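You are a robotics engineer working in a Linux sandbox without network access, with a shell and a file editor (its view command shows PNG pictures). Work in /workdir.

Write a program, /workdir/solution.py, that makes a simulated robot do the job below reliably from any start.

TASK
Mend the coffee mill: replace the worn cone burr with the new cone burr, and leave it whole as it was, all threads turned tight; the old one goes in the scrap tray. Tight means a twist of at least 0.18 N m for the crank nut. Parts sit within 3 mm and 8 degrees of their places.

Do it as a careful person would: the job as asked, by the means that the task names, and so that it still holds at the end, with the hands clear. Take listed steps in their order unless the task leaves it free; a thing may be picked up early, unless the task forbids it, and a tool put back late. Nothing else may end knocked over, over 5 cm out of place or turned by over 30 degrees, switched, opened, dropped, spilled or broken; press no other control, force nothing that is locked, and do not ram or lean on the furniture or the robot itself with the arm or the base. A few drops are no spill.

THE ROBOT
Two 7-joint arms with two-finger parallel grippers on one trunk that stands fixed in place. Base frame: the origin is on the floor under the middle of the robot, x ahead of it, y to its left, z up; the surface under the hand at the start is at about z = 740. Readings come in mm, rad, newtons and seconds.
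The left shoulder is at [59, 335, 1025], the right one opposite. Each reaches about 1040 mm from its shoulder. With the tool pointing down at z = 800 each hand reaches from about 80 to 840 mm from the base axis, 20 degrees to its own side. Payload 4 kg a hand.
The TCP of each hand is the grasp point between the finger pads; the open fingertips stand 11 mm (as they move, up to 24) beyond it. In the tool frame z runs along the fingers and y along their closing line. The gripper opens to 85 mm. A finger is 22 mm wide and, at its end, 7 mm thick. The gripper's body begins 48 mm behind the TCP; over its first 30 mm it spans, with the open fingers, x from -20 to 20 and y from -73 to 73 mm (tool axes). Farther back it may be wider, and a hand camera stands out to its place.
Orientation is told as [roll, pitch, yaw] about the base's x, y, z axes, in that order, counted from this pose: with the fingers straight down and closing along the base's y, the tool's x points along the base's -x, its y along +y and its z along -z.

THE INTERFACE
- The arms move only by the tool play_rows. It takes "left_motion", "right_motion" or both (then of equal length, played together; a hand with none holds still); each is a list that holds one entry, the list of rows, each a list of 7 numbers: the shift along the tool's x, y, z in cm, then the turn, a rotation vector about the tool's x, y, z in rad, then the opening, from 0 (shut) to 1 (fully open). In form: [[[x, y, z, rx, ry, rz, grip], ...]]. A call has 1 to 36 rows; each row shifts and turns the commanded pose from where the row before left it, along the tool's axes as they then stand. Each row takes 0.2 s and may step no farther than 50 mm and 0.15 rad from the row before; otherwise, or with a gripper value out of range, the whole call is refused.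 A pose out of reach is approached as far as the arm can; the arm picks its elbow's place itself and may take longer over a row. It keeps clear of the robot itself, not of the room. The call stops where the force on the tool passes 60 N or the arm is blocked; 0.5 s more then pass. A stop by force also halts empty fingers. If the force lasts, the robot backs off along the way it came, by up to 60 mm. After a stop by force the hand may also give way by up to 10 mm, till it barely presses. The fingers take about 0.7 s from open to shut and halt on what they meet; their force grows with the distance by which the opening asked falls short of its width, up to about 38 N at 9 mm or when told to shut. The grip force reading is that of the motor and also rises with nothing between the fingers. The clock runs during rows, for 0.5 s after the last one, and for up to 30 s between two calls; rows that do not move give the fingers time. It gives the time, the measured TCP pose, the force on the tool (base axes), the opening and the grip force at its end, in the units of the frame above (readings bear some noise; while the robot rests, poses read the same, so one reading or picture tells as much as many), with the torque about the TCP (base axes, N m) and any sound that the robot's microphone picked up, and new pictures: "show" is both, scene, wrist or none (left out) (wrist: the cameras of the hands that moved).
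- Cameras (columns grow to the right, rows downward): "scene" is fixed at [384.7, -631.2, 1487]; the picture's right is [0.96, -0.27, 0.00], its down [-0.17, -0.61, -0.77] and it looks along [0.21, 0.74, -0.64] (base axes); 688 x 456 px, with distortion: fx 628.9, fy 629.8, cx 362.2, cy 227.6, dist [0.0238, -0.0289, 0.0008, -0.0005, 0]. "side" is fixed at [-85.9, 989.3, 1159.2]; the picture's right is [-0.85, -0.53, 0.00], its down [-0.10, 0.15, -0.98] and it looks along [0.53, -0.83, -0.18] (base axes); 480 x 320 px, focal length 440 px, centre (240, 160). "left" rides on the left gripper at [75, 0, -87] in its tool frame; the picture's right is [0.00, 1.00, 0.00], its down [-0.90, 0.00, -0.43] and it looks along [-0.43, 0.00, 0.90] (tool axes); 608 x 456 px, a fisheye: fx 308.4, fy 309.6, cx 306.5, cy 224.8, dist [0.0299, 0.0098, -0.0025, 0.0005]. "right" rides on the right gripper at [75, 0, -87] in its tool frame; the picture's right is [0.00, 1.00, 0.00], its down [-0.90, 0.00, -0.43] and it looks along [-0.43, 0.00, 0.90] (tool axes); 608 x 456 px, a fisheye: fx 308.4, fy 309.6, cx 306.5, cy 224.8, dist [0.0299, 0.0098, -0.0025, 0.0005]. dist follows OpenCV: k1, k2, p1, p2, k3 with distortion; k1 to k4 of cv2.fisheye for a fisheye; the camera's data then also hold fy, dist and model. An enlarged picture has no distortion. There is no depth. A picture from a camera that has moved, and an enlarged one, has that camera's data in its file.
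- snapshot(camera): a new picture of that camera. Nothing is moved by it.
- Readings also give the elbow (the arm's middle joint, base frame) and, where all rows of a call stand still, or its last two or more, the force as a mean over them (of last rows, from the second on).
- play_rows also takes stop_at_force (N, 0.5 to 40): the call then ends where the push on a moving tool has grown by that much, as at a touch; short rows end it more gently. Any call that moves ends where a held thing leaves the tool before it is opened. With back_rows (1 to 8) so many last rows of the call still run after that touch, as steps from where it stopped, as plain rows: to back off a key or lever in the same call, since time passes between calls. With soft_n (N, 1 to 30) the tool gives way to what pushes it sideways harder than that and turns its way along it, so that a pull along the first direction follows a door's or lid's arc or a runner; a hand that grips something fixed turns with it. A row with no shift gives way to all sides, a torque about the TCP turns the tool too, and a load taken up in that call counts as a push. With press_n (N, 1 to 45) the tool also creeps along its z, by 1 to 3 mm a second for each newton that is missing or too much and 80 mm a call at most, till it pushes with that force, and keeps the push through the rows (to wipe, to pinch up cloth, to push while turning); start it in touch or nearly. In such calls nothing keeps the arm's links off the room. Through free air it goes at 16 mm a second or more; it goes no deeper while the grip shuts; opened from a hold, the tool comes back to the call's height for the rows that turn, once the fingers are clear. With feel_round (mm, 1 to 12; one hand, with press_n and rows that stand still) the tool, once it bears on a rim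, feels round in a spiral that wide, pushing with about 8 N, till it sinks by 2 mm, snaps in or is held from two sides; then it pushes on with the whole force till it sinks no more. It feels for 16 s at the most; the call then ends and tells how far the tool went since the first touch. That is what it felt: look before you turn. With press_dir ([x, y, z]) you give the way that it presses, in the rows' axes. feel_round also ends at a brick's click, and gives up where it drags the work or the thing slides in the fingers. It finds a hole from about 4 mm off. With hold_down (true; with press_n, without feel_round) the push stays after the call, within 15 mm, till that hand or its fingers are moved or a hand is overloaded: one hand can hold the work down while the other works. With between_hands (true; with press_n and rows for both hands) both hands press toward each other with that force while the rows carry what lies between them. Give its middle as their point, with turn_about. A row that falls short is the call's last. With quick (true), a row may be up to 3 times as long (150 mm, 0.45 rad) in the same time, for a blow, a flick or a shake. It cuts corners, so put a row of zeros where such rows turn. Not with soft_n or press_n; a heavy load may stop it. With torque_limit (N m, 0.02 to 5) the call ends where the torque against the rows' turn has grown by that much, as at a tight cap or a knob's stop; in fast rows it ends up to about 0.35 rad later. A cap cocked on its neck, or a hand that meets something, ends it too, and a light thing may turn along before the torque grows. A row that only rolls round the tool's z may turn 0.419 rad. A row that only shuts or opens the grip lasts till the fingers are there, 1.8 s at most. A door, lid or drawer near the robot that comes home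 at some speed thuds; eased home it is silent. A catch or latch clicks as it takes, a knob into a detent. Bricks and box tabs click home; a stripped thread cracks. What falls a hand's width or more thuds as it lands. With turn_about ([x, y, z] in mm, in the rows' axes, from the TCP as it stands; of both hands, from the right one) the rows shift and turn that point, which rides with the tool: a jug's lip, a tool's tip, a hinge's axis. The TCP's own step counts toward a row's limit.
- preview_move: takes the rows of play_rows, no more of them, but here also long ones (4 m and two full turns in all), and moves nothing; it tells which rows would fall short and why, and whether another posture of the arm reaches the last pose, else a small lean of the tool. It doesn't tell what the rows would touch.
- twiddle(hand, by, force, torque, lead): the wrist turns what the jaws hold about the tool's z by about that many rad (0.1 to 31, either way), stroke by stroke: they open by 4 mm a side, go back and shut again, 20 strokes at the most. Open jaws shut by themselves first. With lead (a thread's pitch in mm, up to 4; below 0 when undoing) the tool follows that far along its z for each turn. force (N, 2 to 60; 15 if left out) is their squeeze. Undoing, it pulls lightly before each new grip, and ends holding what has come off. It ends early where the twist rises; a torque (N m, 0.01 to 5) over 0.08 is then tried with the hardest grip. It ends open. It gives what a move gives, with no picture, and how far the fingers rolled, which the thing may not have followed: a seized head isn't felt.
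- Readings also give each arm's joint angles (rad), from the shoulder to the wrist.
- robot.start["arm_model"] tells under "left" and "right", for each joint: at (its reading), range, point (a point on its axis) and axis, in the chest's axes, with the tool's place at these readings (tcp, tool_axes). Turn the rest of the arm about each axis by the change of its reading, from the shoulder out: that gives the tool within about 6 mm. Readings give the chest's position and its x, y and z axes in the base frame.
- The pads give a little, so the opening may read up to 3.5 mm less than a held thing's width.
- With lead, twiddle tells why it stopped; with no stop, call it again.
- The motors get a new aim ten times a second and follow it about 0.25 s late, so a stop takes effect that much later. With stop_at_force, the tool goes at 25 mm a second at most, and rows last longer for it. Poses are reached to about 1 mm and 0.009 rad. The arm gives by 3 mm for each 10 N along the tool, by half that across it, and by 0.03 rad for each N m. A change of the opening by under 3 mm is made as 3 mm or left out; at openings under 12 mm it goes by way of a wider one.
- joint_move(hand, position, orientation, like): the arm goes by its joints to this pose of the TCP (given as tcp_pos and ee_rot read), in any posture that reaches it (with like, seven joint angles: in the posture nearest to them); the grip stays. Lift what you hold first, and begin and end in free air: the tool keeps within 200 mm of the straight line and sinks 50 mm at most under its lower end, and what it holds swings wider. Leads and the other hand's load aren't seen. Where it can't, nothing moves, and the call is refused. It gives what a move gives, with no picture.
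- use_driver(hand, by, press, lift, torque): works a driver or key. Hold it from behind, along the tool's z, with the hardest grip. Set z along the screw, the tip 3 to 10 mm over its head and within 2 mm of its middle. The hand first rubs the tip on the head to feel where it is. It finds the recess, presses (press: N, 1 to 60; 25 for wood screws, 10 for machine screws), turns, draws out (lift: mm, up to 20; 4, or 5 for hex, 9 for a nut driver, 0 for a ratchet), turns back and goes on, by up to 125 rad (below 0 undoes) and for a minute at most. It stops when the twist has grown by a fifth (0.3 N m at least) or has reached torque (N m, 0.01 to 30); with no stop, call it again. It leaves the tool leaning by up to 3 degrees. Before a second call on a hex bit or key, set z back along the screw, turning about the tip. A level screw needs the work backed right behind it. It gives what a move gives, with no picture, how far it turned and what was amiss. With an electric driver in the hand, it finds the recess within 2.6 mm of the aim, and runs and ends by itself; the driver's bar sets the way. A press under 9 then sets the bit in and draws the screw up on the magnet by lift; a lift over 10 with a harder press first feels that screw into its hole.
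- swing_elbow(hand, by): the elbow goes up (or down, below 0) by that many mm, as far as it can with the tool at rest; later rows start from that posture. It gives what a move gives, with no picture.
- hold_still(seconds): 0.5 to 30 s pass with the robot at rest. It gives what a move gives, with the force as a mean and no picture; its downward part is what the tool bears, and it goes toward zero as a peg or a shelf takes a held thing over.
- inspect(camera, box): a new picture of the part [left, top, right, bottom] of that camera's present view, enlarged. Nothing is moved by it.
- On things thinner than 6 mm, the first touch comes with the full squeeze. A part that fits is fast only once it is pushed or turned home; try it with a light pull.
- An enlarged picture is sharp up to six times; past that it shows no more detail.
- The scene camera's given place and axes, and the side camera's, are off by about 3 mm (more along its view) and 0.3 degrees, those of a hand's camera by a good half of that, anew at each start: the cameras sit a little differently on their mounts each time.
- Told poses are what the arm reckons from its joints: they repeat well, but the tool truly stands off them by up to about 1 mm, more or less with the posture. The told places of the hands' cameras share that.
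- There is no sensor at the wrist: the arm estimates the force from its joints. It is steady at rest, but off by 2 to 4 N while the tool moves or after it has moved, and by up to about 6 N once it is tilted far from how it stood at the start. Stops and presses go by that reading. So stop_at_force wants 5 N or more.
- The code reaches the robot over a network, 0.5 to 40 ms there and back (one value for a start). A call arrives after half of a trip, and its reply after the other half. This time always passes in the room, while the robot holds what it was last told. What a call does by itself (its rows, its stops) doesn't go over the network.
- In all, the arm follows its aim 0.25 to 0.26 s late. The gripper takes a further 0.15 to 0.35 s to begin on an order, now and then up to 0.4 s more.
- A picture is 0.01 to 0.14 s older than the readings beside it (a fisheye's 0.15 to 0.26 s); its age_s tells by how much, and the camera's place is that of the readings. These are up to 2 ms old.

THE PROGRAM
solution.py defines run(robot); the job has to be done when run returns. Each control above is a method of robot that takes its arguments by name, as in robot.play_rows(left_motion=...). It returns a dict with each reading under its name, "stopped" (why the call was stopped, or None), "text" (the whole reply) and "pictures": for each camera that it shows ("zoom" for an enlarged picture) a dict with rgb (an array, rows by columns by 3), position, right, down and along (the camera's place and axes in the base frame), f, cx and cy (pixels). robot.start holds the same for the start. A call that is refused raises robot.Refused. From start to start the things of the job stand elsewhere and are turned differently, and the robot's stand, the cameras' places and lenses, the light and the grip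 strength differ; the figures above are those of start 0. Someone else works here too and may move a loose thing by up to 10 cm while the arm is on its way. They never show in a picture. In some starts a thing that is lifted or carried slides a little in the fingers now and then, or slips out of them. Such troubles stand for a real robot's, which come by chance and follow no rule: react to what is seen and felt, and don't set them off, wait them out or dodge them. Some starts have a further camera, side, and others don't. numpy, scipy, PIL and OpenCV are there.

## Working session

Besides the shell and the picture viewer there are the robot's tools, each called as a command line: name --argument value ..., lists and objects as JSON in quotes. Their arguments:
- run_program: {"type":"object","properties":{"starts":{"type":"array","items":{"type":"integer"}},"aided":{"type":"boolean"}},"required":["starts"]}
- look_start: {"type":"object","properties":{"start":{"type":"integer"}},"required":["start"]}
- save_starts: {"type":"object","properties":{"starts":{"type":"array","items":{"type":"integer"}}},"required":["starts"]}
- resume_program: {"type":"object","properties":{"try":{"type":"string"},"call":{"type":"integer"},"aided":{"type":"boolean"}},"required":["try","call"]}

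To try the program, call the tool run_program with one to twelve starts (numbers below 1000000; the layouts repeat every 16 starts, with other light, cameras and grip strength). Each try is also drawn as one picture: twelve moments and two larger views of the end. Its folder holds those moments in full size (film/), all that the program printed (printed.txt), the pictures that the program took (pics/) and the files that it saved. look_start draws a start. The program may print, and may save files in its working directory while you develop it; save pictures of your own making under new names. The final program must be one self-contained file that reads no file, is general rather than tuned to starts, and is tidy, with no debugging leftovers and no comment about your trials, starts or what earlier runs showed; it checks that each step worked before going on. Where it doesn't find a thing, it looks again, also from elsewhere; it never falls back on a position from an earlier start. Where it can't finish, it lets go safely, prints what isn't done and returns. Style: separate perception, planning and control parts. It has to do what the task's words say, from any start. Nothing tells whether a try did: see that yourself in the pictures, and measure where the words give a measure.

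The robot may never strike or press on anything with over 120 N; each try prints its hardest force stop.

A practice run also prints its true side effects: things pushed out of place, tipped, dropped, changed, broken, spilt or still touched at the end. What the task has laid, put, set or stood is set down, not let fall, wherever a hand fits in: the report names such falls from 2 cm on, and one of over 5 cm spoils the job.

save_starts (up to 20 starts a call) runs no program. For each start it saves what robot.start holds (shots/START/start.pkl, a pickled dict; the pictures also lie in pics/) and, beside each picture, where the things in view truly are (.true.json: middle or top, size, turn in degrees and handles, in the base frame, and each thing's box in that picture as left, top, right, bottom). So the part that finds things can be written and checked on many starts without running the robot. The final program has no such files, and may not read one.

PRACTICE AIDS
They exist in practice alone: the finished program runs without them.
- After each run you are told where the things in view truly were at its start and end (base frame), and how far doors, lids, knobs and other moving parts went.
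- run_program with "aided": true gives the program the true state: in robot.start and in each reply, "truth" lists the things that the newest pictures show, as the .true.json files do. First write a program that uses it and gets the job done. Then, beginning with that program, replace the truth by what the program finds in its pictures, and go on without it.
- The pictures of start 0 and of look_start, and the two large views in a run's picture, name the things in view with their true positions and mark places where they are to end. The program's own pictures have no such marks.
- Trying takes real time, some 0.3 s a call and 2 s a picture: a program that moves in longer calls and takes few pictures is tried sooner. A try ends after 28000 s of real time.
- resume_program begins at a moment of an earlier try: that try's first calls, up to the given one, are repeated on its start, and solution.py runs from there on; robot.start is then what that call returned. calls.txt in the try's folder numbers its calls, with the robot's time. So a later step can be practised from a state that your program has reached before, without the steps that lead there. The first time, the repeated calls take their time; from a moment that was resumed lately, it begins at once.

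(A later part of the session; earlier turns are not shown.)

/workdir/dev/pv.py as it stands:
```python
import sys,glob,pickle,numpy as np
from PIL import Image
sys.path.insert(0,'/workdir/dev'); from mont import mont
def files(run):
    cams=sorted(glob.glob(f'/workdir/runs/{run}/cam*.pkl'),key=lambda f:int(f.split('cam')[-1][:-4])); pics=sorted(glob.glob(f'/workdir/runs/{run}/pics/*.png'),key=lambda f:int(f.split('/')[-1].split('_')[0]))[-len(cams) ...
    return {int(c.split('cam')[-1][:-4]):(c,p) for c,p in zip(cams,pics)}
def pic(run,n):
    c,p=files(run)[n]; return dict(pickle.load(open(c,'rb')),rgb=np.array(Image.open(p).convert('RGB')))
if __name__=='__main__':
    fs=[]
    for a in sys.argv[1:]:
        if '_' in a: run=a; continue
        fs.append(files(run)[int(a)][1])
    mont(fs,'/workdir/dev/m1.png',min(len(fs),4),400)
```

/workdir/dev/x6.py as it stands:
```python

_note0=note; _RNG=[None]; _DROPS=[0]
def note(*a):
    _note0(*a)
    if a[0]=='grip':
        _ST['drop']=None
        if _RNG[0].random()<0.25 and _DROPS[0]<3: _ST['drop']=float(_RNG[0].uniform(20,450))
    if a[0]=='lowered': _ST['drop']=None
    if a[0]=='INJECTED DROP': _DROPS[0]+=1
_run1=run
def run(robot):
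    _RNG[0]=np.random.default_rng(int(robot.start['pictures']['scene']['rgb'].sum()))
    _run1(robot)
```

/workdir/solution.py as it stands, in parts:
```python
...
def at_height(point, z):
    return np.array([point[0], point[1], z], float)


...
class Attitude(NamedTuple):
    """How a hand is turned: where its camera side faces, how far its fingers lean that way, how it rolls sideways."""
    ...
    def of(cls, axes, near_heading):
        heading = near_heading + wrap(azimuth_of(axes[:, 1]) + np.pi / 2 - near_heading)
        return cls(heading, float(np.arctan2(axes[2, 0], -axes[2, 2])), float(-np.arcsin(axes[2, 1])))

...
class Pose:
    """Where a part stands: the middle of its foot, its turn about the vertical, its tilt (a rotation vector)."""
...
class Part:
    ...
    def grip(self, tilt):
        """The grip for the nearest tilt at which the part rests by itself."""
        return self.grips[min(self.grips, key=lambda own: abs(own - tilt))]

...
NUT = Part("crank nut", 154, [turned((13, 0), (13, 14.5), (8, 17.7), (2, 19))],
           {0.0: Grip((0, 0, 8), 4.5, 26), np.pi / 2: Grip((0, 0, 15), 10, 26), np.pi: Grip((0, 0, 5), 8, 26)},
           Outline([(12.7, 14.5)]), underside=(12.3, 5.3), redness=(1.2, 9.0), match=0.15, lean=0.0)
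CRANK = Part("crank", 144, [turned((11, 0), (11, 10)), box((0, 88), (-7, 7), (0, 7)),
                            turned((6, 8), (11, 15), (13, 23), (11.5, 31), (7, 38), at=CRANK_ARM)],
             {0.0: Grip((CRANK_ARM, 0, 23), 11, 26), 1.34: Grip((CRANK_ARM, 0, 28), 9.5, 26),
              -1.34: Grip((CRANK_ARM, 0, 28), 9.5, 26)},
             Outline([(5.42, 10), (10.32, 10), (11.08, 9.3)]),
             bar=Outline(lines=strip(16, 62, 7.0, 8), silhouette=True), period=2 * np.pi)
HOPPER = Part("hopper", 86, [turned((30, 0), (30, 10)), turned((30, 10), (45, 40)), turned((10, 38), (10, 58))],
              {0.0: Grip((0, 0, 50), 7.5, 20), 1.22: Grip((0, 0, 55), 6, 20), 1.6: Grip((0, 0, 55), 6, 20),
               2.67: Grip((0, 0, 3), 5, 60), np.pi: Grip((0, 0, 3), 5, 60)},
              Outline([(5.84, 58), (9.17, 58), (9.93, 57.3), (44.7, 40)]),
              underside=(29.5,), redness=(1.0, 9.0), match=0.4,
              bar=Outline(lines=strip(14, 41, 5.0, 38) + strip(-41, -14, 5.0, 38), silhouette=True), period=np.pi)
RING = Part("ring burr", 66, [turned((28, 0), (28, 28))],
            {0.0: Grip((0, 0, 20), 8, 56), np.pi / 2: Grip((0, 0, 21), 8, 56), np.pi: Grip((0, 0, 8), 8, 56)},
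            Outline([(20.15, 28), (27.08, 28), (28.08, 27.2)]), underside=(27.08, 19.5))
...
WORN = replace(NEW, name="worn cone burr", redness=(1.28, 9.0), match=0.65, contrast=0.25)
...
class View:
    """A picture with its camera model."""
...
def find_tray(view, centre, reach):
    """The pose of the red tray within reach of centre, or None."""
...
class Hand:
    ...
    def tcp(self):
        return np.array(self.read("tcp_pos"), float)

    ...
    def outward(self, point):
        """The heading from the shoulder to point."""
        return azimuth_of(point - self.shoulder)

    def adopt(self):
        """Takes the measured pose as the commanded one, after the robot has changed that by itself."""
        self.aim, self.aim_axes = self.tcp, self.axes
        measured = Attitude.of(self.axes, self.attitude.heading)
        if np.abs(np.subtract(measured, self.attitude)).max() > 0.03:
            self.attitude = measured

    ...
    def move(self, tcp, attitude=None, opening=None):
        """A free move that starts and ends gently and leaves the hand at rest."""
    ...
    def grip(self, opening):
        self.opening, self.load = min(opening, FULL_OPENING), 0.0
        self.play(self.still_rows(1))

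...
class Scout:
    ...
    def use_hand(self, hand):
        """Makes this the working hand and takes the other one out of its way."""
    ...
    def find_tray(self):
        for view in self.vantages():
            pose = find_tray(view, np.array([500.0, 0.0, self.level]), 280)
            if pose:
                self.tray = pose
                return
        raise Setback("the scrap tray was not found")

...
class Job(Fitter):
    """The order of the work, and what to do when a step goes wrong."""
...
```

```bash
cd /workdir; for f in x5 x7 x8 x9; do echo "## $f"; head -c 1500 dev/$f.py; done; cat dev/build.sh dev/final.sh; head -73 runs/048_start64/log.txt | cut -c1-140 | grep -E "STEP|calibrate|measure|turn |tray|mill " | cut -c1-120 | tail -42
```

```text
## x5

def run(robot):
    r=_Spy(robot); h=Hand(r,'left'); h.attitude=Attitude.of(h.axes,-0.5); h.opening=0.0; h.load=55
    start=h.tcp.copy(); seat=start-UP*(167-66)
    for off in [(0,0),(2,0),(0,-2),(2,2),(-3,0)]:
        o=np.array([*off,0.0]); h.move(seat+o+UP*14); a=h.tcp-seat
        h.feel(seat+o-UP*7,7.0,3.5); b=h.tcp-seat
        h.play(h.still_rows(3),press_n=8,feel_round=3,press_dir=[float(x) for x in h.axes.T@-UP]); h.adopt(); c=h.tcp-seat; e=extra(h.reply); f=h.read('wrist_force')
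        r.snapshot(camera='left')
        note('probe','ring burr',list(off),b,c,f,e)
    note('end')
## x7

_tw=Hand.twiddle
def _twiddle(self,**o):
    r=_tw(self,**o)
    if o['by']>0: self.robot.snapshot(camera='scene'); note('CR','crank',o['torque'],r[0]); note('NU','crank nut')
    return r
Hand.twiddle=_twiddle
## x8

def _test(robot):
    job=Job(robot)
    job.use_hand(job.hands[0])
    view=job.find_mill()
    def rep(tag):
        robot.snapshot(camera='scene'); note(tag,'crank'); note(tag,'crank nut'); note(tag,'coffee mill'); note(tag,'hopper')
    seat=Pose(job.mill.foot+UP*CRANK.seat,0)
    pose=measure_turn(view,CRANK,seat); job.turns[CRANK]=pose.yaw-job.mill.yaw
    rep('BEFORE')
    hand=job.hand
    hold=job.mill_hold(hand,CRANK)
    job.hover(job.mill.foot,195,pose.yaw-hold.twist,opening=hold.width+16)
    job.close_on(Hold.planned(CRANK,pose,pose.yaw-hold.twist),pose)
    rep('GRIPPED')
    r=robot.hold_still(seconds=0.6); note('F0',r[hand.side+'_wrist_force'])
    for k in range(1,5):
        tcp,att=job.hold.tool(Pose(pose.foot,pose.yaw+np.radians(k)))
        ok=hand.travel(tcp,att,np.array([0.5,1.0]),stop_at_force=8)
        note('F',float(k),ok,hand.tcp-tcp,hand.read('wrist_force'),hand.read('wrist_torque'),extra(hand.reply))
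        rep('STEP')
    job.release(); hand.feel(at_height(hand.aim,job.level+215))
    view=job.find_mill(); measure_turn(view,CRANK,pose); rep('AFTER')
def run(robot):
    try: _test(_Spy(robot))
    finally: note('end')
## x9

_so=Fitter.slide_on
def _slide(self,part):
    if part is not CRANK: return _so(self,part)
    res=[]
    for dx,dy in [(0,0),(0,.8),(0,-.8),(.8,0),(-.8,0),(0,1.6),(0,-1.6),(1.6,0),(-1.6,0)]:
        try:
            if not self.hold:
                if part not in self.loose: raise Exception('lost')
                self.pick_from_bench(part)
            seat=self.bring_over_shaft()
            seat.foot+=np.array([dx,dy,0]); self.centre_on(seat)
            r0=self.held_pose().foot-self.mill.foot
            seat.foot[2]=self.level+part.seat
            gap=self.lower_crank(seat)
            r1=self.held_pose().foot-self.mill.foot
            note('TRIAL',self.hand.side,np.array([dx,dy]),r0[:2],r1[:2],gap)
            if gap>1.5: self.recover(); self.find_mill()
            else: self.lift_to(SHAFT_TOP+10)
        except Setback as e:
            note('TRIAL',self.hand.side,np.array([dx,dy]),str(e)); self.recover(); self.find_mill()
            if part not in self.loose and part not in self.fitted: self.retrieve(part)
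    raise Exception('done')
Fitter.slide_on=_slide
cd /workdir; cat src/[a-g]_*.py dev/spy.py > solution.py; python3 -m py_compile solution.py
cd /workdir; cat src/[a-g]_*.py | grep -vE '^\s*(note\(|if .*: note\()' > solution.py; python3 -m py_compile solution.py; grep -n 'note(\|extra(' solution.py; awk 'length>120 {print FNR": "length}' solution.py; wc solution.py
4 14s calibrate [-0.12 -1.23 -3.50] 0.91 
9 21s mill [678.17 28.95 738.29] 18.22 0.89 0.75  <T 678 29 z740 y-72 t0>
9 21s turn crank 288.04 0.91 0.81  <T 691 -11 z884 y-72 t0>
9 21s turn hopper 109.55 0.54 0.34  <T 678 29 z826 y-72 t0>
19 34s tray [518.00 56.00 738.29] 0.96 2.73 
22 36s measure new cone burr [635.84 -105.25 734.93] 0.99 1.00 0.95  <T 634 -106 z740 y164 t0>
22 36s STEP crank nut take_off  <T 678 29 z894 y-72 t0>
27 42s mill [678.37 28.69 738.22] 18.20 0.89 0.75  <T 678 29 z740 y-72 t0>
67 343s measure crank nut [666.01 34.69 946.19] 0.60 0.47 1.53  <T 665 35 z948 y88 t0>
75 362s measure crank nut [553.80 -51.29 738.29] 0.88 0.34 1.45  <T 554 -52 z740 y-79 t0>
75 362s STEP crank take_off  <T 691 -13 z871 y-72 t9>
81 382s calibrate [-1.06 0.88 1.92] 0.92 
86 390s mill [678.45 28.62 738.83] 18.21 0.91 0.65  <T 678 29 z740 y-72 t0>
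88 392s turn crank 288.71 0.89 0.59  <T 691 -13 z871 y-72 t9>
94 402s measure crank [677.01 29.54 912.43] 0.89 0.86 1.13  <T 691 -11 z914 y-72 t0>
95 402s turn crank 288.43 0.54 0.35  <T 691 -11 z914 y-72 t0>
102 415s measure crank [411.56 -65.30 738.52] 0.84 0.89 1.09  <T 448 -89 z740 y-33 t0>
103 415s turn crank 326.12 0.84 0.49  <T 448 -89 z740 y-33 t0>
103 415s STEP hopper take_off  <T 678 29 z826 y-72 t0>
111 436s mill [678.12 28.98 738.50] 18.25 0.97 0.83  <T 678 29 z740 y-72 t0>
118 449s measure hopper [678.18 28.71 912.40] 0.71 0.67 1.39  <T 678 29 z914 y-72 t0>
119 449s turn hopper 108.71 0.43 0.28  <T 678 29 z914 y-72 t0>
125 462s measure hopper [422.91 -208.08 740.19] 0.84 0.77 1.18  <T 423 -208 z740 y-103 t0>
126 462s turn hopper 77.10 0.83 0.49  <T 423 -208 z740 y-103 t0>
126 462s STEP ring burr take_off  <T 678 29 z806 y-72 t0>
132 472s mill [678.20 28.60 738.68] 18.29 0.96 0.84  <T 678 29 z740 y-72 t0>
139 488s measure ring burr [677.10 28.36 911.37] 0.94 0.96 1.12  <T 677 29 z913 y-72 t0>
145 500s measure ring burr [554.05 -135.27 738.01] 0.97 0.99 1.07  <T 555 -136 z740 y-91 t0>
145 500s STEP worn cone burr take_off  <T 678 29 z806 y-72 t0>
148 505s tray [518.00 56.00 738.29] 0.96 2.76 
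153 512s mill [678.32 29.05 738.45] 18.31 0.96 0.97  <T 678 29 z740 y-72 t0>
160 526s measure worn cone burr [676.63 29.26 912.73] 0.66 0.95 1.54  <T 677 29 z915 y-72 t0>
166 536s measure worn cone burr [519.10 56.07 741.56] 0.81 0.93 1.79  <T 519 56 z744 y-76 t0>
169 542s tray [518.00 56.00 738.29] 0.95 2.74 
169 542s STEP new cone burr put_on  <T 634 -106 z740 y164 t0>
174 548s measure new cone burr [633.32 -105.55 738.18] 1.00 1.00 0.97  <T 634 -106 z740 y164 t0>
179 557s text heard: thud / stopped in row 4 (left hand): the held thing left the tool; the commanded pose is now the me
```

```bash
cd /workdir; cat > dev/x10.py <<'E'

def _survey(self):
    import sys; sys.path.insert(0,'/workdir/dev')
    from pv import pic,files
    R='048_start64'
    self.level=738.29; self.mill=Pose([678.3,29,738.29],np.radians(18.3))
    self.turns={CRANK:np.radians(288.04-18.22),HOPPER:np.radians(109.55-18.22)}
    self.fitted=[]
    self.tray=Pose([518,56,738.29],np.pi/2)
    self.spare=Pose([633.3,-105.5,738.2])
    self.loose={NUT:Pose([553.8,-51.3,738.3]),CRANK:Pose([411.56,-65.3,738.5],np.radians(326.1)),HOPPER:Pose([422.9,-208,738.3],np.radians(77.1)),RING:Pose([554,-135.3,738.3]),WORN:Pose([519,56,742])}
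    for n in (11,13,15,17):
        p=pic(R,n); v=View(p); r=p['read']
        ax=Rotation.from_euler('xyz',r['left_ee_rot']).as_matrix()@np.diag([-1.,1,-1])
        v.origin=v.origin-ax@np.array([-0.12,-1.23,-3.50]); self.first_views.append(v)
    h=min(self.hands,key=lambda h:h.tcp[2]); h.attitude=Attitude.of(h.axes,h.outward(h.tcp)); h.adopt(); h.grip(60)
    h.move(at_height(h.aim,980))
    self.first_hand=self.hands[0]; self.use_hand(self.hands[0]); self.find_tray()
Job.survey=_survey
E
python3 -c "
import sys; sys.path.insert(0,'dev')
from pv import files; print(list(files('048_start64'))[:10])"; cat src/[a-g]_*.py dev/spy.py dev/x10.py > solution.py
```

```text
[4, 6, 9, 11, 13, 15, 17, 19, 21, 22]
```

resume_program --try "048_start64" --call 180 --aided true

```text
start 64: the program ran to its end; ended at 1353 s after 333 calls; force stops 0; side effects: none; picture: runs/050_start64/film.png
truly, at the start (base frame, mm): coffee mill middle [678.0, 29.0, 822.0], turned -72.0 degrees; cone burr middle [634.0, -106.0, 760.0], turned 164.0 degrees; ring burr middle [678.0, 29.0, 820.0], turned -72.0 degrees; mill hopper middle [678.0, 29.0, 855.0], turned -72.0 degrees; mill crank middle [691.0, -11.0, 903.0], turned -72.0 degrees; crank nut middle [678.0, 29.0, 903.0], turned -72.0 degrees; worn cone burr middle [678.0, 29.0, 826.0], turned -72.0 degrees; scrap tray top [516.0, 54.0, 744.0], turned -90.0 degrees; piston seal middle [531.0, -221.0, 744.0], turned -90.0 degrees; valve needle middle [611.0, 231.0, 798.0], turned -90.0 degrees; tower shelf middle [421.0, 324.0, 760.0], turned -90.0 degrees; scrap tray middle [516.0, 54.0, 750.0], turned -90.0 degrees; upper post middle [611.0, 278.0, 811.0], turned -90.0 degrees; dome nut middle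 [341.0, 284.0, 749.0], turned -90.0 degrees; spacer ring middle [621.0, -221.0, 744.0], turned -90.0 degrees; piston seal middle [531.0, -306.0, 744.0], turned -90.0 degrees
truly, at the end (base frame, mm): coffee mill middle [678.0, 29.0, 822.0], turned -72.0 degrees; cone burr middle [678.0, 29.0, 826.0], turned 108.0 degrees; ring burr middle [679.0, 28.0, 820.0], turned -74.0 degrees; mill hopper middle [678.0, 29.0, 855.0], turned -69.0 degrees; mill crank middle [691.0, -11.0, 903.0], turned -72.0 degrees; crank nut middle [678.0, 29.0, 903.0], turned -96.0 degrees; worn cone burr middle [519.0, 56.0, 764.0], turned -76.0 degrees; scrap tray top [516.0, 54.0, 744.0], turned -90.0 degrees; scrap tray middle [516.0, 54.0, 750.0], turned -90.0 degrees; valve needle middle [611.0, 231.0, 798.0], turned -90.0 degrees; piston seal middle [531.0, -221.0, 744.0], turned -90.0 degrees; spare group head middle [606.0, -486.0, 819.0], turned -90.0 degrees; upper post middle [611.0, 278.0, 811.0], turned -90.0 degrees; spacer ring middle [621.0, -221.0, 744.0], turned -90.0 degrees; piston middle [716.0, -221.0, 804.0], turned -90.0 degrees; upper post middle [611.0, 324.0, 811.0], turned -90.0 degrees
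Setback with the new cone burr: a part slipped out of the fingers.
Setback with the hopper: a part slipped out of the fingers.
The mill is mended.
```

```bash
cd /workdir; grep -E "STEP|setback|recognise|shift|cover|grip |text" runs/050_start64/log.txt | cut -c1-170 | head -70
```

```text
7 568s STEP new cone burr retrieve  <T 639 -80 z738 y-173 t29>
11 572s recognise new cone burr [655.65 -16.26 813.29] [666.99 -25.33 813.29] 308.82 103.71 0.43 1.26  <T 639 -80 z738 y-173 t29>
12 572s recognise new cone burr [633.06 52.10 813.29] [638.16 56.07 813.29] 20.05 103.71 0.26 1.60  <T 639 -80 z738 y-173 t29>
13 572s recognise new cone burr [724.02 6.33 813.29] [722.32 3.50 813.29] 196.52 103.71 0.29 1.49  <T 639 -80 z738 y-173 t29>
14 572s recognise new cone burr [701.42 74.70 813.29] [707.09 78.66 813.29] 20.05 103.71 0.31 1.57  <T 639 -80 z738 y-173 t29>
17 577s recognise new cone burr [648.00 -78.00 738.29] [641.77 -79.13 738.29] 20.05 103.71 0.47 1.13  <T 639 -80 z738 y-173 t29>
18 577s recognise new cone burr [630.00 -520.00 738.29] [635.10 -554.57 738.29] 0.00 0.00 0.48 1.48  <T 639 -80 z738 y-173 t29>
19 577s recognise new cone burr [710.00 520.00 738.29] [733.80 520.57 738.29] 328.88 103.71 0.54 1.14  <T 639 -80 z738 y-173 t29>
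20 577s recognise new cone burr [584.00 -448.00 738.29] [595.90 -443.47 738.29] 168.45 103.71 0.40 2.24  <T 639 -80 z738 y-173 t29>
21 577s recognise new cone burr [666.00 -510.00 738.29] [672.23 -528.13 738.29] 104.28 103.71 0.37 1.51  <T 639 -80 z738 y-173 t29>
22 577s recognise new cone burr [76.00 -298.00 738.29] [55.03 -270.23 738.29] 300.80 103.71 0.29 1.29  <T 639 -80 z738 y-173 t29>
22 577s cover new cone burr [0.44 0.00 0.11 0.02 0.00 0.00]  <T 639 -80 z738 y-173 t29>
25 582s recognise new cone burr [654.00 -76.00 738.29] [644.93 -81.10 738.29] 28.07 103.71 0.50 1.12  <T 639 -80 z738 y-173 t29>
26 582s recognise new cone burr [588.00 -452.00 738.29] [595.93 -461.63 738.29] 100.27 103.71 0.38 1.96  <T 639 -80 z738 y-173 t29>
26 582s cover new cone burr [0.43 0.03]  <T 639 -80 z738 y-173 t29>
29 585s recognise new cone burr [952.00 520.00 738.29] [920.83 540.97 738.29] 0.00 0.00 0.40 1.21  <T 639 -80 z738 y-173 t29>
30 585s recognise new cone burr [652.00 -74.00 738.29] [640.10 -87.03 738.29] 0.00 0.00 0.40 0.96  <T 639 -80 z738 y-173 t29>
31 585s recognise new cone burr [576.00 482.00 738.29] [596.40 512.60 738.29] 0.00 0.00 0.56 1.41  <T 639 -80 z738 y-173 t29>
32 585s recognise new cone burr [624.00 484.00 738.29] [624.57 518.57 738.29] 0.00 0.00 0.53 2.30  <T 639 -80 z738 y-173 t29>
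33 585s recognise new cone burr [524.00 484.00 738.29] [499.07 508.37 738.29] 0.00 0.00 0.34 1.43  <T 639 -80 z738 y-173 t29>
34 585s recognise new cone burr [676.00 488.00 738.29] [702.07 501.03 738.29] 0.00 0.00 0.50 1.36  <T 639 -80 z738 y-173 t29>
35 585s recognise new cone burr [608.00 -446.00 738.29] [595.53 -461.87 738.29] 300.80 103.71 0.33 1.77  <T 639 -80 z738 y-173 t29>
36 585s recognise new cone burr [714.00 494.00 738.29] [733.83 480.40 738.29] 0.00 0.00 0.46 1.18  <T 639 -80 z738 y-173 t29>
36 585s cover new cone burr [0.00 0.23 0.00 0.00 0.01 0.12 0.05 0.01]  <T 639 -80 z738 y-173 t29>
39 592s recognise new cone burr [648.00 -94.00 738.29] [644.03 -86.63 738.29] 16.04 103.71 0.52 1.14  <T 639 -80 z738 y-173 t29>
40 592s recognise new cone burr [-70.00 -446.00 738.29] [-46.77 -474.33 738.29] 300.80 103.71 0.16 1.41  <T 639 -80 z738 y-173 t29>
41 592s recognise new cone burr [-36.00 -416.00 738.29] [-7.67 -444.33 738.29] 304.81 103.71 0.24 1.37  <T 639 -80 z738 y-173 t29>
42 592s recognise new cone burr [586.00 -448.00 738.29] [565.60 -475.20 738.29] 192.51 103.71 0.43 2.37  <T 639 -80 z738 y-173 t29>
42 592s cover new cone burr [0.39 0.00 0.00 0.00]  <T 639 -80 z738 y-173 t29>
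45 597s recognise new cone burr [644.03 -86.63 738.29] [639.50 -78.70 738.29] 352.94 28.65 0.59 1.09  <T 639 -80 z738 y-173 t29>
47 604s shift new cone burr right [638.68 -85.36 794.33] [1.45 -0.00 -0.00] True 1246.11  <T 639 -80 z738 y-173 t29>
57 634s grip new cone burr 14.80 33.80 [-0.08 0.06 -0.23]  <T 639 -80 z738 y-173 t29>
65 650s STEP new cone burr put_on  <T 313 -76 z740 y158 t0>
76 678s grip new cone burr 14.80 34.40 [0.41 0.39 -0.13]  <T 313 -76 z740 y158 t0>
77 680s text stopped in row 5 (left hand): the held thing left the tool; the commanded pose is now the measured one 
77 680s setback new cone burr a part slipped out of the fingers  <T 313 -76 z740 y158 t0>
83 689s STEP new cone burr retrieve  <T 366 -63 z726 y74 t105>
86 691s recognise new cone burr [655.39 -16.07 813.29] [667.85 -24.57 813.29] 308.82 103.71 0.48 1.25  <T 366 -63 z726 y74 t105>
87 691s recognise new cone burr [632.73 52.27 813.29] [627.07 52.84 813.29] 16.04 103.71 0.26 1.61  <T 366 -63 z726 y74 t105>
88 691s recognise new cone burr [723.73 6.58 813.29] [722.03 3.75 813.29] 196.52 103.71 0.29 1.48  <T 366 -63 z726 y74 t105>
89 691s recognise new cone burr [701.08 74.92 813.29] [706.74 79.46 813.29] 20.05 103.71 0.30 1.57  <T 366 -63 z726 y74 t105>
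92 696s recognise new cone burr [354.00 -66.00 738.29] [367.60 -56.93 738.29] 100.27 103.71 0.63 1.09  <T 366 -63 z726 y74 t105>
93 696s recognise new cone burr [760.00 454.00 738.29] [755.47 465.33 738.29] 172.46 103.71 0.39 1.60  <T 366 -63 z726 y74 t105>
94 696s recognise new cone burr [82.00 -316.00 738.29] [68.40 -334.13 738.29] 256.69 103.71 0.22 1.19  <T 366 -63 z726 y74 t105>
95 696s recognise new cone burr [584.00 -448.00 738.29] [595.90 -442.33 738.29] 168.45 103.71 0.40 2.24  <T 366 -63 z726 y74 t105>
96 696s recognise new cone burr [746.00 520.00 738.29] [760.73 507.53 738.29] 156.42 103.71 0.48 1.62  <T 366 -63 z726 y74 t105>
97 696s recognise new cone burr [390.00 -56.00 738.29] [367.90 -57.13 738.29] 100.27 103.71 0.62 1.10  <T 366 -63 z726 y74 t105>
97 696s cover new cone burr [0.70 0.09 0.00 0.03 0.07 0.70]  <T 366 -63 z726 y74 t105>
100 703s recognise new cone burr [367.60 -56.93 738.29] [365.90 -58.63 738.29] 104.28 103.71 0.72 1.08  <T 366 -63 z726 y74 t105>
102 710s shift new cone burr left [384.32 -53.94 766.98] [0.25 -0.60 0.00] True 151.75  <T 366 -63 z726 y74 t105>
108 727s grip new cone burr 14.80 33.50 [0.38 0.44 -1.28]  <T 366 -63 z726 y74 t105>
116 747s STEP new cone burr retrieve  <T 366 -63 z726 y74 t105>
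121 753s recognise new cone burr [655.21 -16.67 813.29] [667.67 -25.17 813.29] 308.82 103.71 0.48 1.25  <T 494 -52 z740 y110 t0>
122 753s recognise new cone burr [632.66 51.71 813.29] [625.86 51.71 813.29] 16.04 103.71 0.28 1.60  <T 494 -52 z740 y110 t0>
123 753s recognise new cone burr [723.59 5.88 813.29] [721.89 3.04 813.29] 196.52 103.71 0.28 1.48  <T 494 -52 z740 y110 t0>
124 753s recognise new cone burr [701.04 74.26 813.29] [706.71 78.22 813.29] 20.05 103.71 0.30 1.57  <T 494 -52 z740 y110 t0>
127 757s recognise new cone burr [490.00 -54.00 738.29] [495.67 -49.47 738.29] 0.00 0.00 0.70 0.96  <T 494 -52 z740 y110 t0>
128 757s recognise new cone burr [584.00 -448.00 738.29] [595.33 -443.47 738.29] 168.45 103.71 0.40 2.25  <T 494 -52 z740 y110 t0>
128 757s cover new cone burr [0.28 0.02]  <T 494 -52 z740 y110 t0>
131 762s recognise new cone burr [495.67 -49.47 738.29] [495.10 -50.60 738.29] 0.00 0.00 0.73 0.95  <T 494 -52 z740 y110 t0>
134 769s STEP new cone burr put_on  <T 494 -52 z740 y110 t0>
142 781s grip new cone burr 15.90 33.50 [0.11 -0.23 0.27]  <T 494 -52 z740 y110 t0>
152 802s STEP ring burr put_on  <T 555 -136 z740 y-91 t0>
161 819s grip ring burr 56.00 34.10 [-0.57 -0.24 0.64]  <T 555 -136 z740 y-91 t0>
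172 843s STEP hopper put_on  <T 423 -208 z740 y-103 t0>
182 858s grip hopper 19.10 33.90 [-0.17 -0.19 0.28]  <T 423 -208 z740 y-103 t0>
183 860s text heard: thud / stopped in row 8 (left hand): the held thing left the tool; the commanded pose is now the measured one 
183 860s setback hopper a part slipped out of the fingers  <T 423 -208 z740 y-103 t0>
187 866s STEP hopper retrieve  <T 423 -212 z740 y-99 t0>
190 868s recognise hopper [655.09 -16.78 813.29] [619.09 -15.28 813.29] 112.30 91.67 0.24 0.98  <T 423 -212 z740 y-99 t0>
```

```bash
cd /workdir; cp -r src old/src_050; cat src/[a-g]_*.py dev/spy.py dev/x6.py > solution.py; cat dev/ev.py
```

```text
import sys,glob,re
for run in sorted(glob.glob(f'/workdir/runs/{sys.argv[1]}_start*'),key=lambda r:int(r.split('start')[-1])):
    L=open(run+'/log.txt').read().split('\n'); print('==',run.split('/')[-1],L[-2][:14],open(run+'/printed.txt').read().strip().split('\n')[-1][:100])
    n=0
    for l in L:
        w=l.split()
        if len(w)<3: continue
        k=w[2]; show=k in('INJECTED','setback','text','short','blocked','shift') or 'retrieve' in l
        if k=='seated' and abs(float(w[4]))>4.5: show=True
        if k=='hold':
            v=[float(x) for x in re.search(r'\[(.*?)\]',l).group(1).split()]; a=float(l.split(']')[1].split()[0])
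            show=max(map(abs,v))>2.5 or abs(a)>3
        if show:
            n+=1
            if n<int(sys.argv[2]) if len(sys.argv)>2 else 14: print('  ',re.sub(r'(\d\d)\.\d+',r'\1',l).replace(' burr','').replace(' hand out of reach, approached as far as the arm can','').replace('; the commanded pose is now the measured one','')[:150])
```

run_program --starts '[1,2,3,4,5,6,7,8]' --aided true

```text
start 1: the program ran to its end; ended at 1081 s after 398 calls; force stops 0; side effects: none; picture: runs/051_start1/film.png
truly, at the start (base frame, mm): coffee mill middle [678.0, -29.0, 822.0], turned -145.0 degrees; cone burr middle [514.0, -56.0, 760.0], turned 49.0 degrees; ring burr middle [678.0, -29.0, 820.0], turned -145.0 degrees; mill hopper middle [678.0, -29.0, 855.0], turned -145.0 degrees; mill crank middle [644.0, -54.0, 903.0], turned -145.0 degrees; crank nut middle [678.0, -29.0, 903.0], turned -145.0 degrees; worn cone burr middle [678.0, -29.0, 826.0], turned -145.0 degrees; scrap tray top [516.0, 54.0, 744.0], turned -90.0 degrees; valve needle middle [611.0, 231.0, 798.0], turned -90.0 degrees; upper post middle [611.0, 278.0, 811.0], turned -90.0 degrees; tower shelf middle [421.0, 324.0, 760.0], turned -90.0 degrees; dome nut middle [341.0, 284.0, 749.0], turned -90.0 degrees; upper post middle [611.0, 324.0, 811.0], turned -90.0 degrees; tower shelf middle [511.0, 324.0, 760.0], turned -90.0 degrees; shelf rest middle [466.0, 324.0, 747.0], turned -90.0 degrees; scrap tray middle [516.0, 54.0, 750.0], turned -90.0 degrees
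truly, at the end (base frame, mm): coffee mill middle [678.0, -29.0, 822.0], turned -145.0 degrees; cone burr middle [514.0, -56.0, 760.0], turned 49.0 degrees; ring burr middle [678.0, -29.0, 820.0], turned -145.0 degrees; mill hopper middle [678.0, -29.0, 855.0], turned -145.0 degrees; mill crank middle [349.0, -384.0, 759.0], turned 86.0 degrees; crank nut middle [446.0, -111.0, 749.0], turned -131.0 degrees; worn cone burr middle [678.0, -29.0, 826.0], turned -145.0 degrees; scrap tray top [516.0, 54.0, 744.0], turned -90.0 degrees; scrap tray middle [516.0, 54.0, 750.0], turned -90.0 degrees; valve needle middle [611.0, 231.0, 798.0], turned -90.0 degrees; piston seal middle [531.0, -221.0, 744.0], turned -90.0 degrees; spare group head middle [606.0, -486.0, 819.0], turned -90.0 degrees; upper post middle [611.0, 278.0, 811.0], turned -90.0 degrees; spacer ring middle [621.0, -221.0, 744.0], turned -90.0 degrees; piston middle [716.0, -221.0, 804.0], turned -90.0 degrees; upper post middle [611.0, 324.0, 811.0], turned -90.0 degrees
Setback with the crank: a part slipped out of the fingers.
Setback with the crank: a part slipped out of the fingers.
Setback with the crank: a pose was not reached.
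Setback with the crank: a pose was not reached.
Setback with the crank: a pose was not reached.
Setback with the crank: a pose was not reached.
Setback with the crank: a pose was not reached.
Setback with the crank: a pose was not reached.
Setback with the crank: a pose was not reached.
Setback with the crank: a pose was not reached.
Setback with the crank: a pose was not reached.
Gave up: a pose was not reached.
Not done: the new cone burr is not fitted properly; the crank is not fitted properly; the crank nut is not fitted properly; the worn cone burr is not in the scrap tray.

start 2: the program ran to its end; ended at 888 s after 372 calls; force stops 0; side effects: none; picture: runs/051_start2/film.png
truly, at the start (base frame, mm): coffee mill middle [641.0, 39.0, 822.0], turned -69.0 degrees; cone burr middle [500.0, -150.0, 760.0], turned 129.0 degrees; ring burr middle [641.0, 39.0, 820.0], turned -69.0 degrees; mill hopper middle [641.0, 39.0, 855.0], turned -69.0 degrees; mill crank middle [656.0, 0.0, 903.0], turned -69.0 degrees; crank nut middle [641.0, 39.0, 903.0], turned -69.0 degrees; worn cone burr middle [641.0, 39.0, 826.0], turned -69.0 degrees; scrap tray top [485.0, -6.0, 744.0], turned 98.0 degrees; valve needle middle [611.0, 231.0, 798.0], turned -90.0 degrees; piston seal middle [531.0, -221.0, 744.0], turned -90.0 degrees; upper post middle [611.0, 278.0, 811.0], turned -90.0 degrees; tower shelf middle [421.0, 324.0, 760.0], turned -90.0 degrees; dome nut middle [341.0, 284.0, 749.0], turned -90.0 degrees; scrap tray middle [485.0, -6.0, 750.0], turned 98.0 degrees; piston seal middle [531.0, -306.0, 744.0], turned -90.0 degrees; upper post middle [611.0, 324.0, 811.0], turned -90.0 degrees
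truly, at the end (base frame, mm): coffee mill middle [641.0, 39.0, 822.0], turned -69.0 degrees; cone burr middle [500.0, -150.0, 760.0], turned 129.0 degrees; ring burr middle [641.0, 40.0, 820.0], turned -72.0 degrees; mill hopper middle [621.0, 32.0, 854.0], turned -137.0 degrees; mill crank middle [328.0, 68.0, 759.0], turned -22.0 degrees; crank nut middle [566.0, -100.0, 749.0], turned -79.0 degrees; worn cone burr middle [640.0, 39.0, 826.0], turned -69.0 degrees; scrap tray top [485.0, -6.0, 744.0], turned 98.0 degrees; scrap tray middle [485.0, -6.0, 750.0], turned 98.0 degrees; valve needle middle [611.0, 231.0, 798.0], turned -90.0 degrees; piston seal middle [531.0, -221.0, 744.0], turned -90.0 degrees; spare group head middle [606.0, -486.0, 819.0], turned -90.0 degrees; upper post middle [611.0, 278.0, 811.0], turned -90.0 degrees; spacer ring middle [621.0, -221.0, 744.0], turned -90.0 degrees; piston middle [716.0, -221.0, 804.0], turned -90.0 degrees; upper post middle [611.0, 324.0, 811.0], turned -90.0 degrees
Setback with the hopper: a part slipped out of the fingers.
Setback with the hopper: a part slipped out of the fingers.
Setback with the ring burr: something is in the way of the ring burr.
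Setback with the ring burr: something is in the way of the ring burr.
Setback with the ring burr: something is in the way of the ring burr.
Setback with the ring burr: something is in the way of the ring burr.
Setback with the ring burr: something is in the way of the ring burr.
Setback with the ring burr: something is in the way of the ring burr.
Setback with the ring burr: something is in the way of the ring burr.
Setback with the ring burr: something is in the way of the ring burr.
Setback with the ring burr: something is in the way of the ring burr.
Setback with the ring burr: something is in the way of the ring burr.
Setback with the ring burr: something is in the way of the ring burr.
Gave up: something is in the way of the ring burr.
Not done: the new cone burr is not fitted properly; the hopper is not fitted properly; the crank is not fitted properly; the crank nut is not fitted properly; the worn cone burr is not in the scrap tray.

start 3: the program ran to its end; ended at 1183 s after 409 calls; force stops 0; side effects: cm worn was dropped, not set down; picture: runs/051_start3/film.png
truly, at the start (base frame, mm): coffee mill middle [674.0, 25.0, 822.0], turned -48.0 degrees; cone burr middle [606.0, 173.0, 760.0], turned 102.0 degrees; ring burr middle [674.0, 25.0, 820.0], turned -48.0 degrees; mill hopper middle [674.0, 25.0, 855.0], turned -48.0 degrees; mill crank middle [702.0, -6.0, 903.0], turned -48.0 degrees; crank nut middle [674.0, 25.0, 903.0], turned -48.0 degrees; worn cone burr middle [674.0, 25.0, 826.0], turned -48.0 degrees; scrap tray top [441.0, 35.0, 744.0], turned -90.0 degrees; valve needle middle [611.0, 331.0, 798.0], turned -90.0 degrees; piston seal middle [531.0, -121.0, 744.0], turned -90.0 degrees; piston seal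 middle [531.0, -206.0, 744.0], turned -90.0 degrees; scrap tray middle [441.0, 35.0, 750.0], turned -90.0 degrees; upper post middle [611.0, 378.0, 811.0], turned -90.0 degrees; dome nut middle [341.0, 384.0, 749.0], turned -90.0 degrees; spacer ring middle [621.0, -121.0, 744.0], turned -90.0 degrees; tower shelf middle [421.0, 424.0, 760.0], turned -90.0 degrees
truly, at the end (base frame, mm): coffee mill middle [674.0, 25.0, 822.0], turned -48.0 degrees; cone burr middle [674.0, 25.0, 826.0], turned 85.0 degrees; ring burr middle [674.0, 24.0, 820.0], turned -45.0 degrees; mill hopper middle [674.0, 25.0, 855.0], turned 132.0 degrees; mill crank middle [702.0, -6.0, 903.0], turned -49.0 degrees; crank nut middle [674.0, 25.0, 903.0], turned -64.0 degrees; worn cone burr middle [445.0, 34.0, 764.0], turned -41.0 degrees; scrap tray top [441.0, 35.0, 744.0], turned -90.0 degrees; scrap tray middle [441.0, 35.0, 750.0], turned -90.0 degrees; piston seal middle [531.0, -121.0, 744.0], turned -90.0 degrees; spacer ring middle [621.0, -121.0, 744.0], turned -90.0 degrees; piston seal middle [531.0, -206.0, 744.0], turned -90.0 degrees; piston middle [716.0, -121.0, 804.0], turned -90.0 degrees; piston collar middle [621.0, -206.0, 748.0], turned -90.0 degrees; spare group head middle [606.0, -386.0, 819.0], turned -90.0 degrees; cylinder liner middle [716.0, -211.0, 772.0], turned -90.0 degrees
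Setback with the hopper: a part slipped out of the fingers.
Setback with the hopper: a part slipped out of the fingers.
Setback with the worn cone burr: a part slipped out of the fingers.
The mill is mended.

start 4: the program ran to its end; ended at 1197 s after 412 calls; force stops 0; side effects: none; picture: runs/051_start4/film.png
truly, at the start (base frame, mm): coffee mill middle [658.0, -39.0, 822.0], turned -102.0 degrees; cone burr middle [467.0, -61.0, 760.0], turned -69.0 degrees; ring burr middle [658.0, -39.0, 820.0], turned -102.0 degrees; mill hopper middle [658.0, -39.0, 855.0], turned -102.0 degrees; mill crank middle [650.0, -80.0, 903.0], turned -102.0 degrees; crank nut middle [658.0, -39.0, 903.0], turned -102.0 degrees; worn cone burr middle [658.0, -39.0, 826.0], turned -102.0 degrees; scrap tray top [497.0, 48.0, 744.0], turned 1.0 degrees; piston seal middle [531.0, -171.0, 744.0], turned -90.0 degrees; piston seal middle [531.0, -256.0, 744.0], turned -90.0 degrees; spacer ring middle [621.0, -171.0, 744.0], turned -90.0 degrees; piston collar middle [621.0, -256.0, 748.0], turned -90.0 degrees; scrap tray middle [497.0, 48.0, 750.0], turned 1.0 degrees; piston middle [716.0, -171.0, 804.0], turned -90.0 degrees
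truly, at the end (base frame, mm): coffee mill middle [658.0, -39.0, 822.0], turned -102.0 degrees; cone burr middle [658.0, -39.0, 826.0], turned -59.0 degrees; ring burr middle [659.0, -39.0, 820.0], turned -8.0 degrees; mill hopper middle [659.0, -39.0, 855.0], turned -102.0 degrees; mill crank middle [649.0, -80.0, 903.0], turned -103.0 degrees; crank nut middle [658.0, -39.0, 903.0], turned 44.0 degrees; worn cone burr middle [502.0, 50.0, 764.0], turned -86.0 degrees; scrap tray top [499.0, 49.0, 744.0], turned 1.0 degrees; scrap tray middle [499.0, 49.0, 750.0], turned 1.0 degrees; piston seal middle [531.0, -171.0, 744.0], turned -90.0 degrees; lower post middle [611.0, 466.0, 818.0], turned -90.0 degrees; lower post middle [611.0, 420.0, 818.0], turned -90.0 degrees; spacer ring middle [621.0, -171.0, 744.0], turned -90.0 degrees; tower shelf middle [421.0, 374.0, 760.0], turned -90.0 degrees; dome nut middle [341.0, 414.0, 749.0], turned -90.0 degrees; upper post middle [611.0, 374.0, 811.0], turned -90.0 degrees
Setback with the crank: a part slipped out of the fingers.
Setback with the crank: a part slipped out of the fingers.
The mill is mended.

start 5: the program ran to its end; ended at 1103 s after 361 calls; force stops 0; side effects: none; picture: runs/051_start5/film.png
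truly, at the start (base frame, mm): coffee mill middle [669.0, 15.0, 822.0], turned -52.0 degrees; cone burr middle [520.0, -127.0, 760.0], turned 49.0 degrees; ring burr middle [669.0, 15.0, 820.0], turned -52.0 degrees; mill hopper middle [669.0, 15.0, 855.0], turned -52.0 degrees; mill crank middle [695.0, -18.0, 903.0], turned -52.0 degrees; crank nut middle [669.0, 15.0, 903.0], turned -52.0 degrees; worn cone burr middle [669.0, 15.0, 826.0], turned -52.0 degrees; scrap tray top [496.0, -8.0, 744.0], turned 1.0 degrees; valve needle middle [611.0, 231.0, 798.0], turned -90.0 degrees; upper post middle [611.0, 278.0, 811.0], turned -90.0 degrees; upper post middle [611.0, 324.0, 811.0], turned -90.0 degrees; lower post middle [611.0, 370.0, 818.0], turned -90.0 degrees; tower shelf middle [511.0, 324.0, 760.0], turned -90.0 degrees; tower shelf middle [421.0, 324.0, 760.0], turned -90.0 degrees; shelf rest middle [466.0, 324.0, 747.0], turned -90.0 degrees; lower post middle [611.0, 416.0, 818.0], turned -90.0 degrees
truly, at the end (base frame, mm): coffee mill middle [669.0, 15.0, 822.0], turned -52.0 degrees; cone burr middle [669.0, 15.0, 826.0], turned 103.0 degrees; ring burr middle [669.0, 15.0, 820.0], turned -60.0 degrees; mill hopper middle [669.0, 15.0, 855.0], turned -49.0 degrees; mill crank middle [694.0, -18.0, 903.0], turned -53.0 degrees; crank nut middle [669.0, 15.0, 903.0], turned -67.0 degrees; worn cone burr middle [501.0, -7.0, 764.0], turned -61.0 degrees; scrap tray top [496.0, -8.0, 744.0], turned 0.0 degrees; scrap tray middle [496.0, -8.0, 750.0], turned 0.0 degrees; valve needle middle [611.0, 231.0, 798.0], turned -90.0 degrees; piston seal middle [531.0, -221.0, 744.0], turned -90.0 degrees; spare group head middle [606.0, -486.0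, 819.0], turned -90.0 degrees; upper post middle [611.0, 278.0, 811.0], turned -90.0 degrees; spacer ring middle [621.0, -221.0, 744.0], turned -90.0 degrees; piston middle [716.0, -221.0, 804.0], turned -90.0 degrees; upper post middle [611.0, 324.0, 811.0], turned -90.0 degrees
Setback with the new cone burr: a part slipped out of the fingers.
The mill is mended.

start 6: the program ran to its end; ended at 1917 s after 792 calls; force stops 0; side effects: none; picture: runs/051_start6/film.png
truly, at the start (base frame, mm): coffee mill middle [676.0, 17.0, 822.0], turned -86.0 degrees; cone burr middle [444.0, -36.0, 760.0], turned -92.0 degrees; ring burr middle [676.0, 17.0, 820.0], turned -86.0 degrees; mill hopper middle [676.0, 17.0, 855.0], turned -86.0 degrees; mill crank middle [679.0, -25.0, 903.0], turned -86.0 degrees; crank nut middle [676.0, 17.0, 903.0], turned -86.0 degrees; worn cone burr middle [676.0, 17.0, 826.0], turned -86.0 degrees; scrap tray top [516.0, 54.0, 744.0], turned -90.0 degrees; valve needle middle [611.0, 231.0, 798.0], turned -90.0 degrees; tower shelf middle [421.0, 324.0, 760.0], turned -90.0 degrees; upper post middle [611.0, 278.0, 811.0], turned -90.0 degrees; dome nut middle [341.0, 284.0, 749.0], turned -90.0 degrees; tower shelf middle [511.0, 324.0, 760.0], turned -90.0 degrees; upper post middle [611.0, 324.0, 811.0], turned -90.0 degrees; shelf rest middle [466.0, 324.0, 747.0], turned -90.0 degrees; lower post middle [611.0, 370.0, 818.0], turned -90.0 degrees
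truly, at the end (base frame, mm): coffee mill middle [676.0, 17.0, 822.0], turned -86.0 degrees; cone burr middle [676.0, 18.0, 826.0], turned -75.0 degrees; ring burr middle [676.0, 17.0, 820.0], turned -84.0 degrees; mill hopper middle [676.0, 17.0, 855.0], turned -86.0 degrees; mill crank middle [678.0, -24.0, 903.0], turned -87.0 degrees; crank nut middle [676.0, 17.0, 903.0], turned -132.0 degrees; worn cone burr middle [518.0, 53.0, 764.0], turned -91.0 degrees; scrap tray top [516.0, 54.0, 744.0], turned -90.0 degrees; scrap tray middle [516.0, 54.0, 750.0], turned -90.0 degrees; valve needle middle [611.0, 231.0, 798.0], turned -90.0 degrees; piston seal middle [531.0, -221.0, 744.0], turned -90.0 degrees; spare group head middle [606.0, -486.0, 819.0], turned -90.0 degrees; upper post middle [611.0, 278.0, 811.0], turned -90.0 degrees; spacer ring middle [621.0, -221.0, 744.0], turned -90.0 degrees; piston middle [721.0, -217.0, 804.0], turned -92.0 degrees; upper post middle [611.0, 324.0, 811.0], turned -90.0 degrees
Setback with the crank nut: a part slipped out of the fingers.
Setback with the ring burr: a part slipped out of the fingers.
Setback with the crank nut: a part slipped out of the fingers.
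Setback with the crank nut: something is in the way of the crank nut.
Setback with the crank nut: something is in the way of the crank nut.
Setback with the crank nut: something is in the way of the crank nut.
Setback with the crank nut: something is in the way of the crank nut.
Setback with the crank nut: something is in the way of the crank nut.
Setback with the crank nut: something is in the way of the crank nut.
Setback with the crank nut: something is in the way of the crank nut.
Setback with the crank nut: something is in the way of the crank nut.
The mill is mended.

start 7: the program ran to its end; ended at 673 s after 260 calls; force stops 0; side effects: none; picture: runs/051_start7/film.png
truly, at the start (base frame, mm): coffee mill middle [657.0, -6.0, 822.0], turned -82.0 degrees; cone burr middle [480.0, -37.0, 760.0], turned -96.0 degrees; ring burr middle [657.0, -6.0, 820.0], turned -82.0 degrees; mill hopper middle [657.0, -6.0, 855.0], turned -82.0 degrees; mill crank middle [663.0, -48.0, 903.0], turned -82.0 degrees; crank nut middle [657.0, -6.0, 903.0], turned -82.0 degrees; worn cone burr middle [657.0, -6.0, 826.0], turned -82.0 degrees; scrap tray top [516.0, 104.0, 744.0], turned -90.0 degrees; valve needle middle [611.0, 281.0, 798.0], turned -90.0 degrees; scrap tray middle [516.0, 104.0, 750.0], turned -90.0 degrees; upper post middle [611.0, 328.0, 811.0], turned -90.0 degrees; tower shelf middle [421.0, 374.0, 760.0], turned -90.0 degrees; dome nut middle [341.0, 334.0, 749.0], turned -90.0 degrees; upper post middle [611.0, 374.0, 811.0], turned -90.0 degrees; tower shelf middle [511.0, 374.0, 760.0], turned -90.0 degrees; piston seal middle [531.0, -171.0, 744.0], turned -90.0 degrees
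truly, at the end (base frame, mm): coffee mill middle [657.0, -6.0, 822.0], turned -82.0 degrees; cone burr middle [630.0, -12.0, 823.0], turned -69.0 degrees; ring burr middle [625.0, 140.0, 754.0], turned -100.0 degrees; mill hopper middle [421.0, -124.0, 769.0], turned -30.0 degrees; mill crank middle [338.0, 90.0, 759.0], turned -34.0 degrees; crank nut middle [433.0, 20.0, 749.0], turned -60.0 degrees; worn cone burr middle [517.0, 104.0, 764.0], turned -73.0 degrees; scrap tray top [516.0, 104.0, 744.0], turned -90.0 degrees; scrap tray middle [516.0, 104.0, 750.0], turned -90.0 degrees; piston seal middle [531.0, -171.0, 744.0], turned -90.0 degrees; lower post middle [611.0, 466.0, 818.0], turned -90.0 degrees; lower post middle [611.0, 420.0, 818.0], turned -90.0 degrees; spacer ring middle [621.0, -171.0, 744.0], turned -90.0 degrees; tower shelf middle [421.0, 374.0, 760.0], turned -90.0 degrees; dome nut middle [341.0, 414.0, 749.0], turned -90.0 degrees; upper post middle [611.0, 374.0, 811.0], turned -90.0 degrees
Setback with the worn cone burr: a part slipped out of the fingers.
Setback with the new cone burr: a part slipped out of the fingers.
Setback with the new cone burr: the new cone burr is not between the fingers.
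Not done: the new cone burr is not fitted properly; the ring burr is not fitted properly; the hopper is not fitted properly; the crank is not fitted properly; the crank nut is not fitted properly.

start 8: the program ran to its end; ended at 1151 s after 417 calls; force stops 0; side effects: none; picture: runs/051_start8/film.png
truly, at the start (base frame, mm): coffee mill middle [652.0, 83.0, 822.0], turned -94.0 degrees; cone burr middle [446.0, -40.0, 760.0], turned -13.0 degrees; ring burr middle [652.0, 83.0, 820.0], turned -94.0 degrees; mill hopper middle [652.0, 83.0, 855.0], turned -94.0 degrees; mill crank middle [648.0, 41.0, 903.0], turned -94.0 degrees; crank nut middle [652.0, 83.0, 903.0], turned -94.0 degrees; worn cone burr middle [652.0, 83.0, 826.0], turned -94.0 degrees; scrap tray top [516.0, 104.0, 744.0], turned -90.0 degrees; valve needle middle [611.0, 281.0, 798.0], turned -90.0 degrees; piston seal middle [531.0, -171.0, 744.0], turned -90.0 degrees; upper post middle [611.0, 328.0, 811.0], turned -90.0 degrees; tower shelf middle [421.0, 374.0, 760.0], turned -90.0 degrees; dome nut middle [341.0, 334.0, 749.0], turned -90.0 degrees; scrap tray middle [516.0, 104.0, 750.0], turned -90.0 degrees; piston seal middle [531.0, -256.0, 744.0], turned -90.0 degrees; tower shelf middle [511.0, 374.0, 760.0], turned -90.0 degrees
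truly, at the end (base frame, mm): coffee mill middle [652.0, 83.0, 822.0], turned -94.0 degrees; cone burr middle [652.0, 83.0, 826.0], turned 1.0 degrees; ring burr middle [652.0, 83.0, 820.0], turned -106.0 degrees; mill hopper middle [652.0, 82.0, 855.0], turned -95.0 degrees; mill crank middle [648.0, 41.0, 903.0], turned -95.0 degrees; crank nut middle [652.0, 83.0, 903.0], turned -104.0 degrees; worn cone burr middle [519.0, 103.0, 764.0], turned -96.0 degrees; scrap tray top [516.0, 104.0, 744.0], turned -90.0 degrees; scrap tray middle [516.0, 104.0, 750.0], turned -90.0 degrees; piston seal middle [531.0, -171.0, 744.0], turned -90.0 degrees; spacer ring middle [621.0, -171.0, 744.0], turned -90.0 degrees; valve needle middle [611.0, 281.0, 798.0], turned -90.0 degrees; spare group head middle [606.0, -436.0, 819.0], turned -90.0 degrees; piston middle [716.0, -171.0, 804.0], turned -90.0 degrees; piston seal middle [531.0, -256.0, 744.0], turned -90.0 degrees; piston collar middle [621.0, -256.0, 748.0], turned -90.0 degrees
Setback with the crank nut: a part slipped out of the fingers.
Setback with the ring burr: a part slipped out of the fingers.
Setback with the hopper: a part slipped out of the fingers.
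The mill is mended.
```

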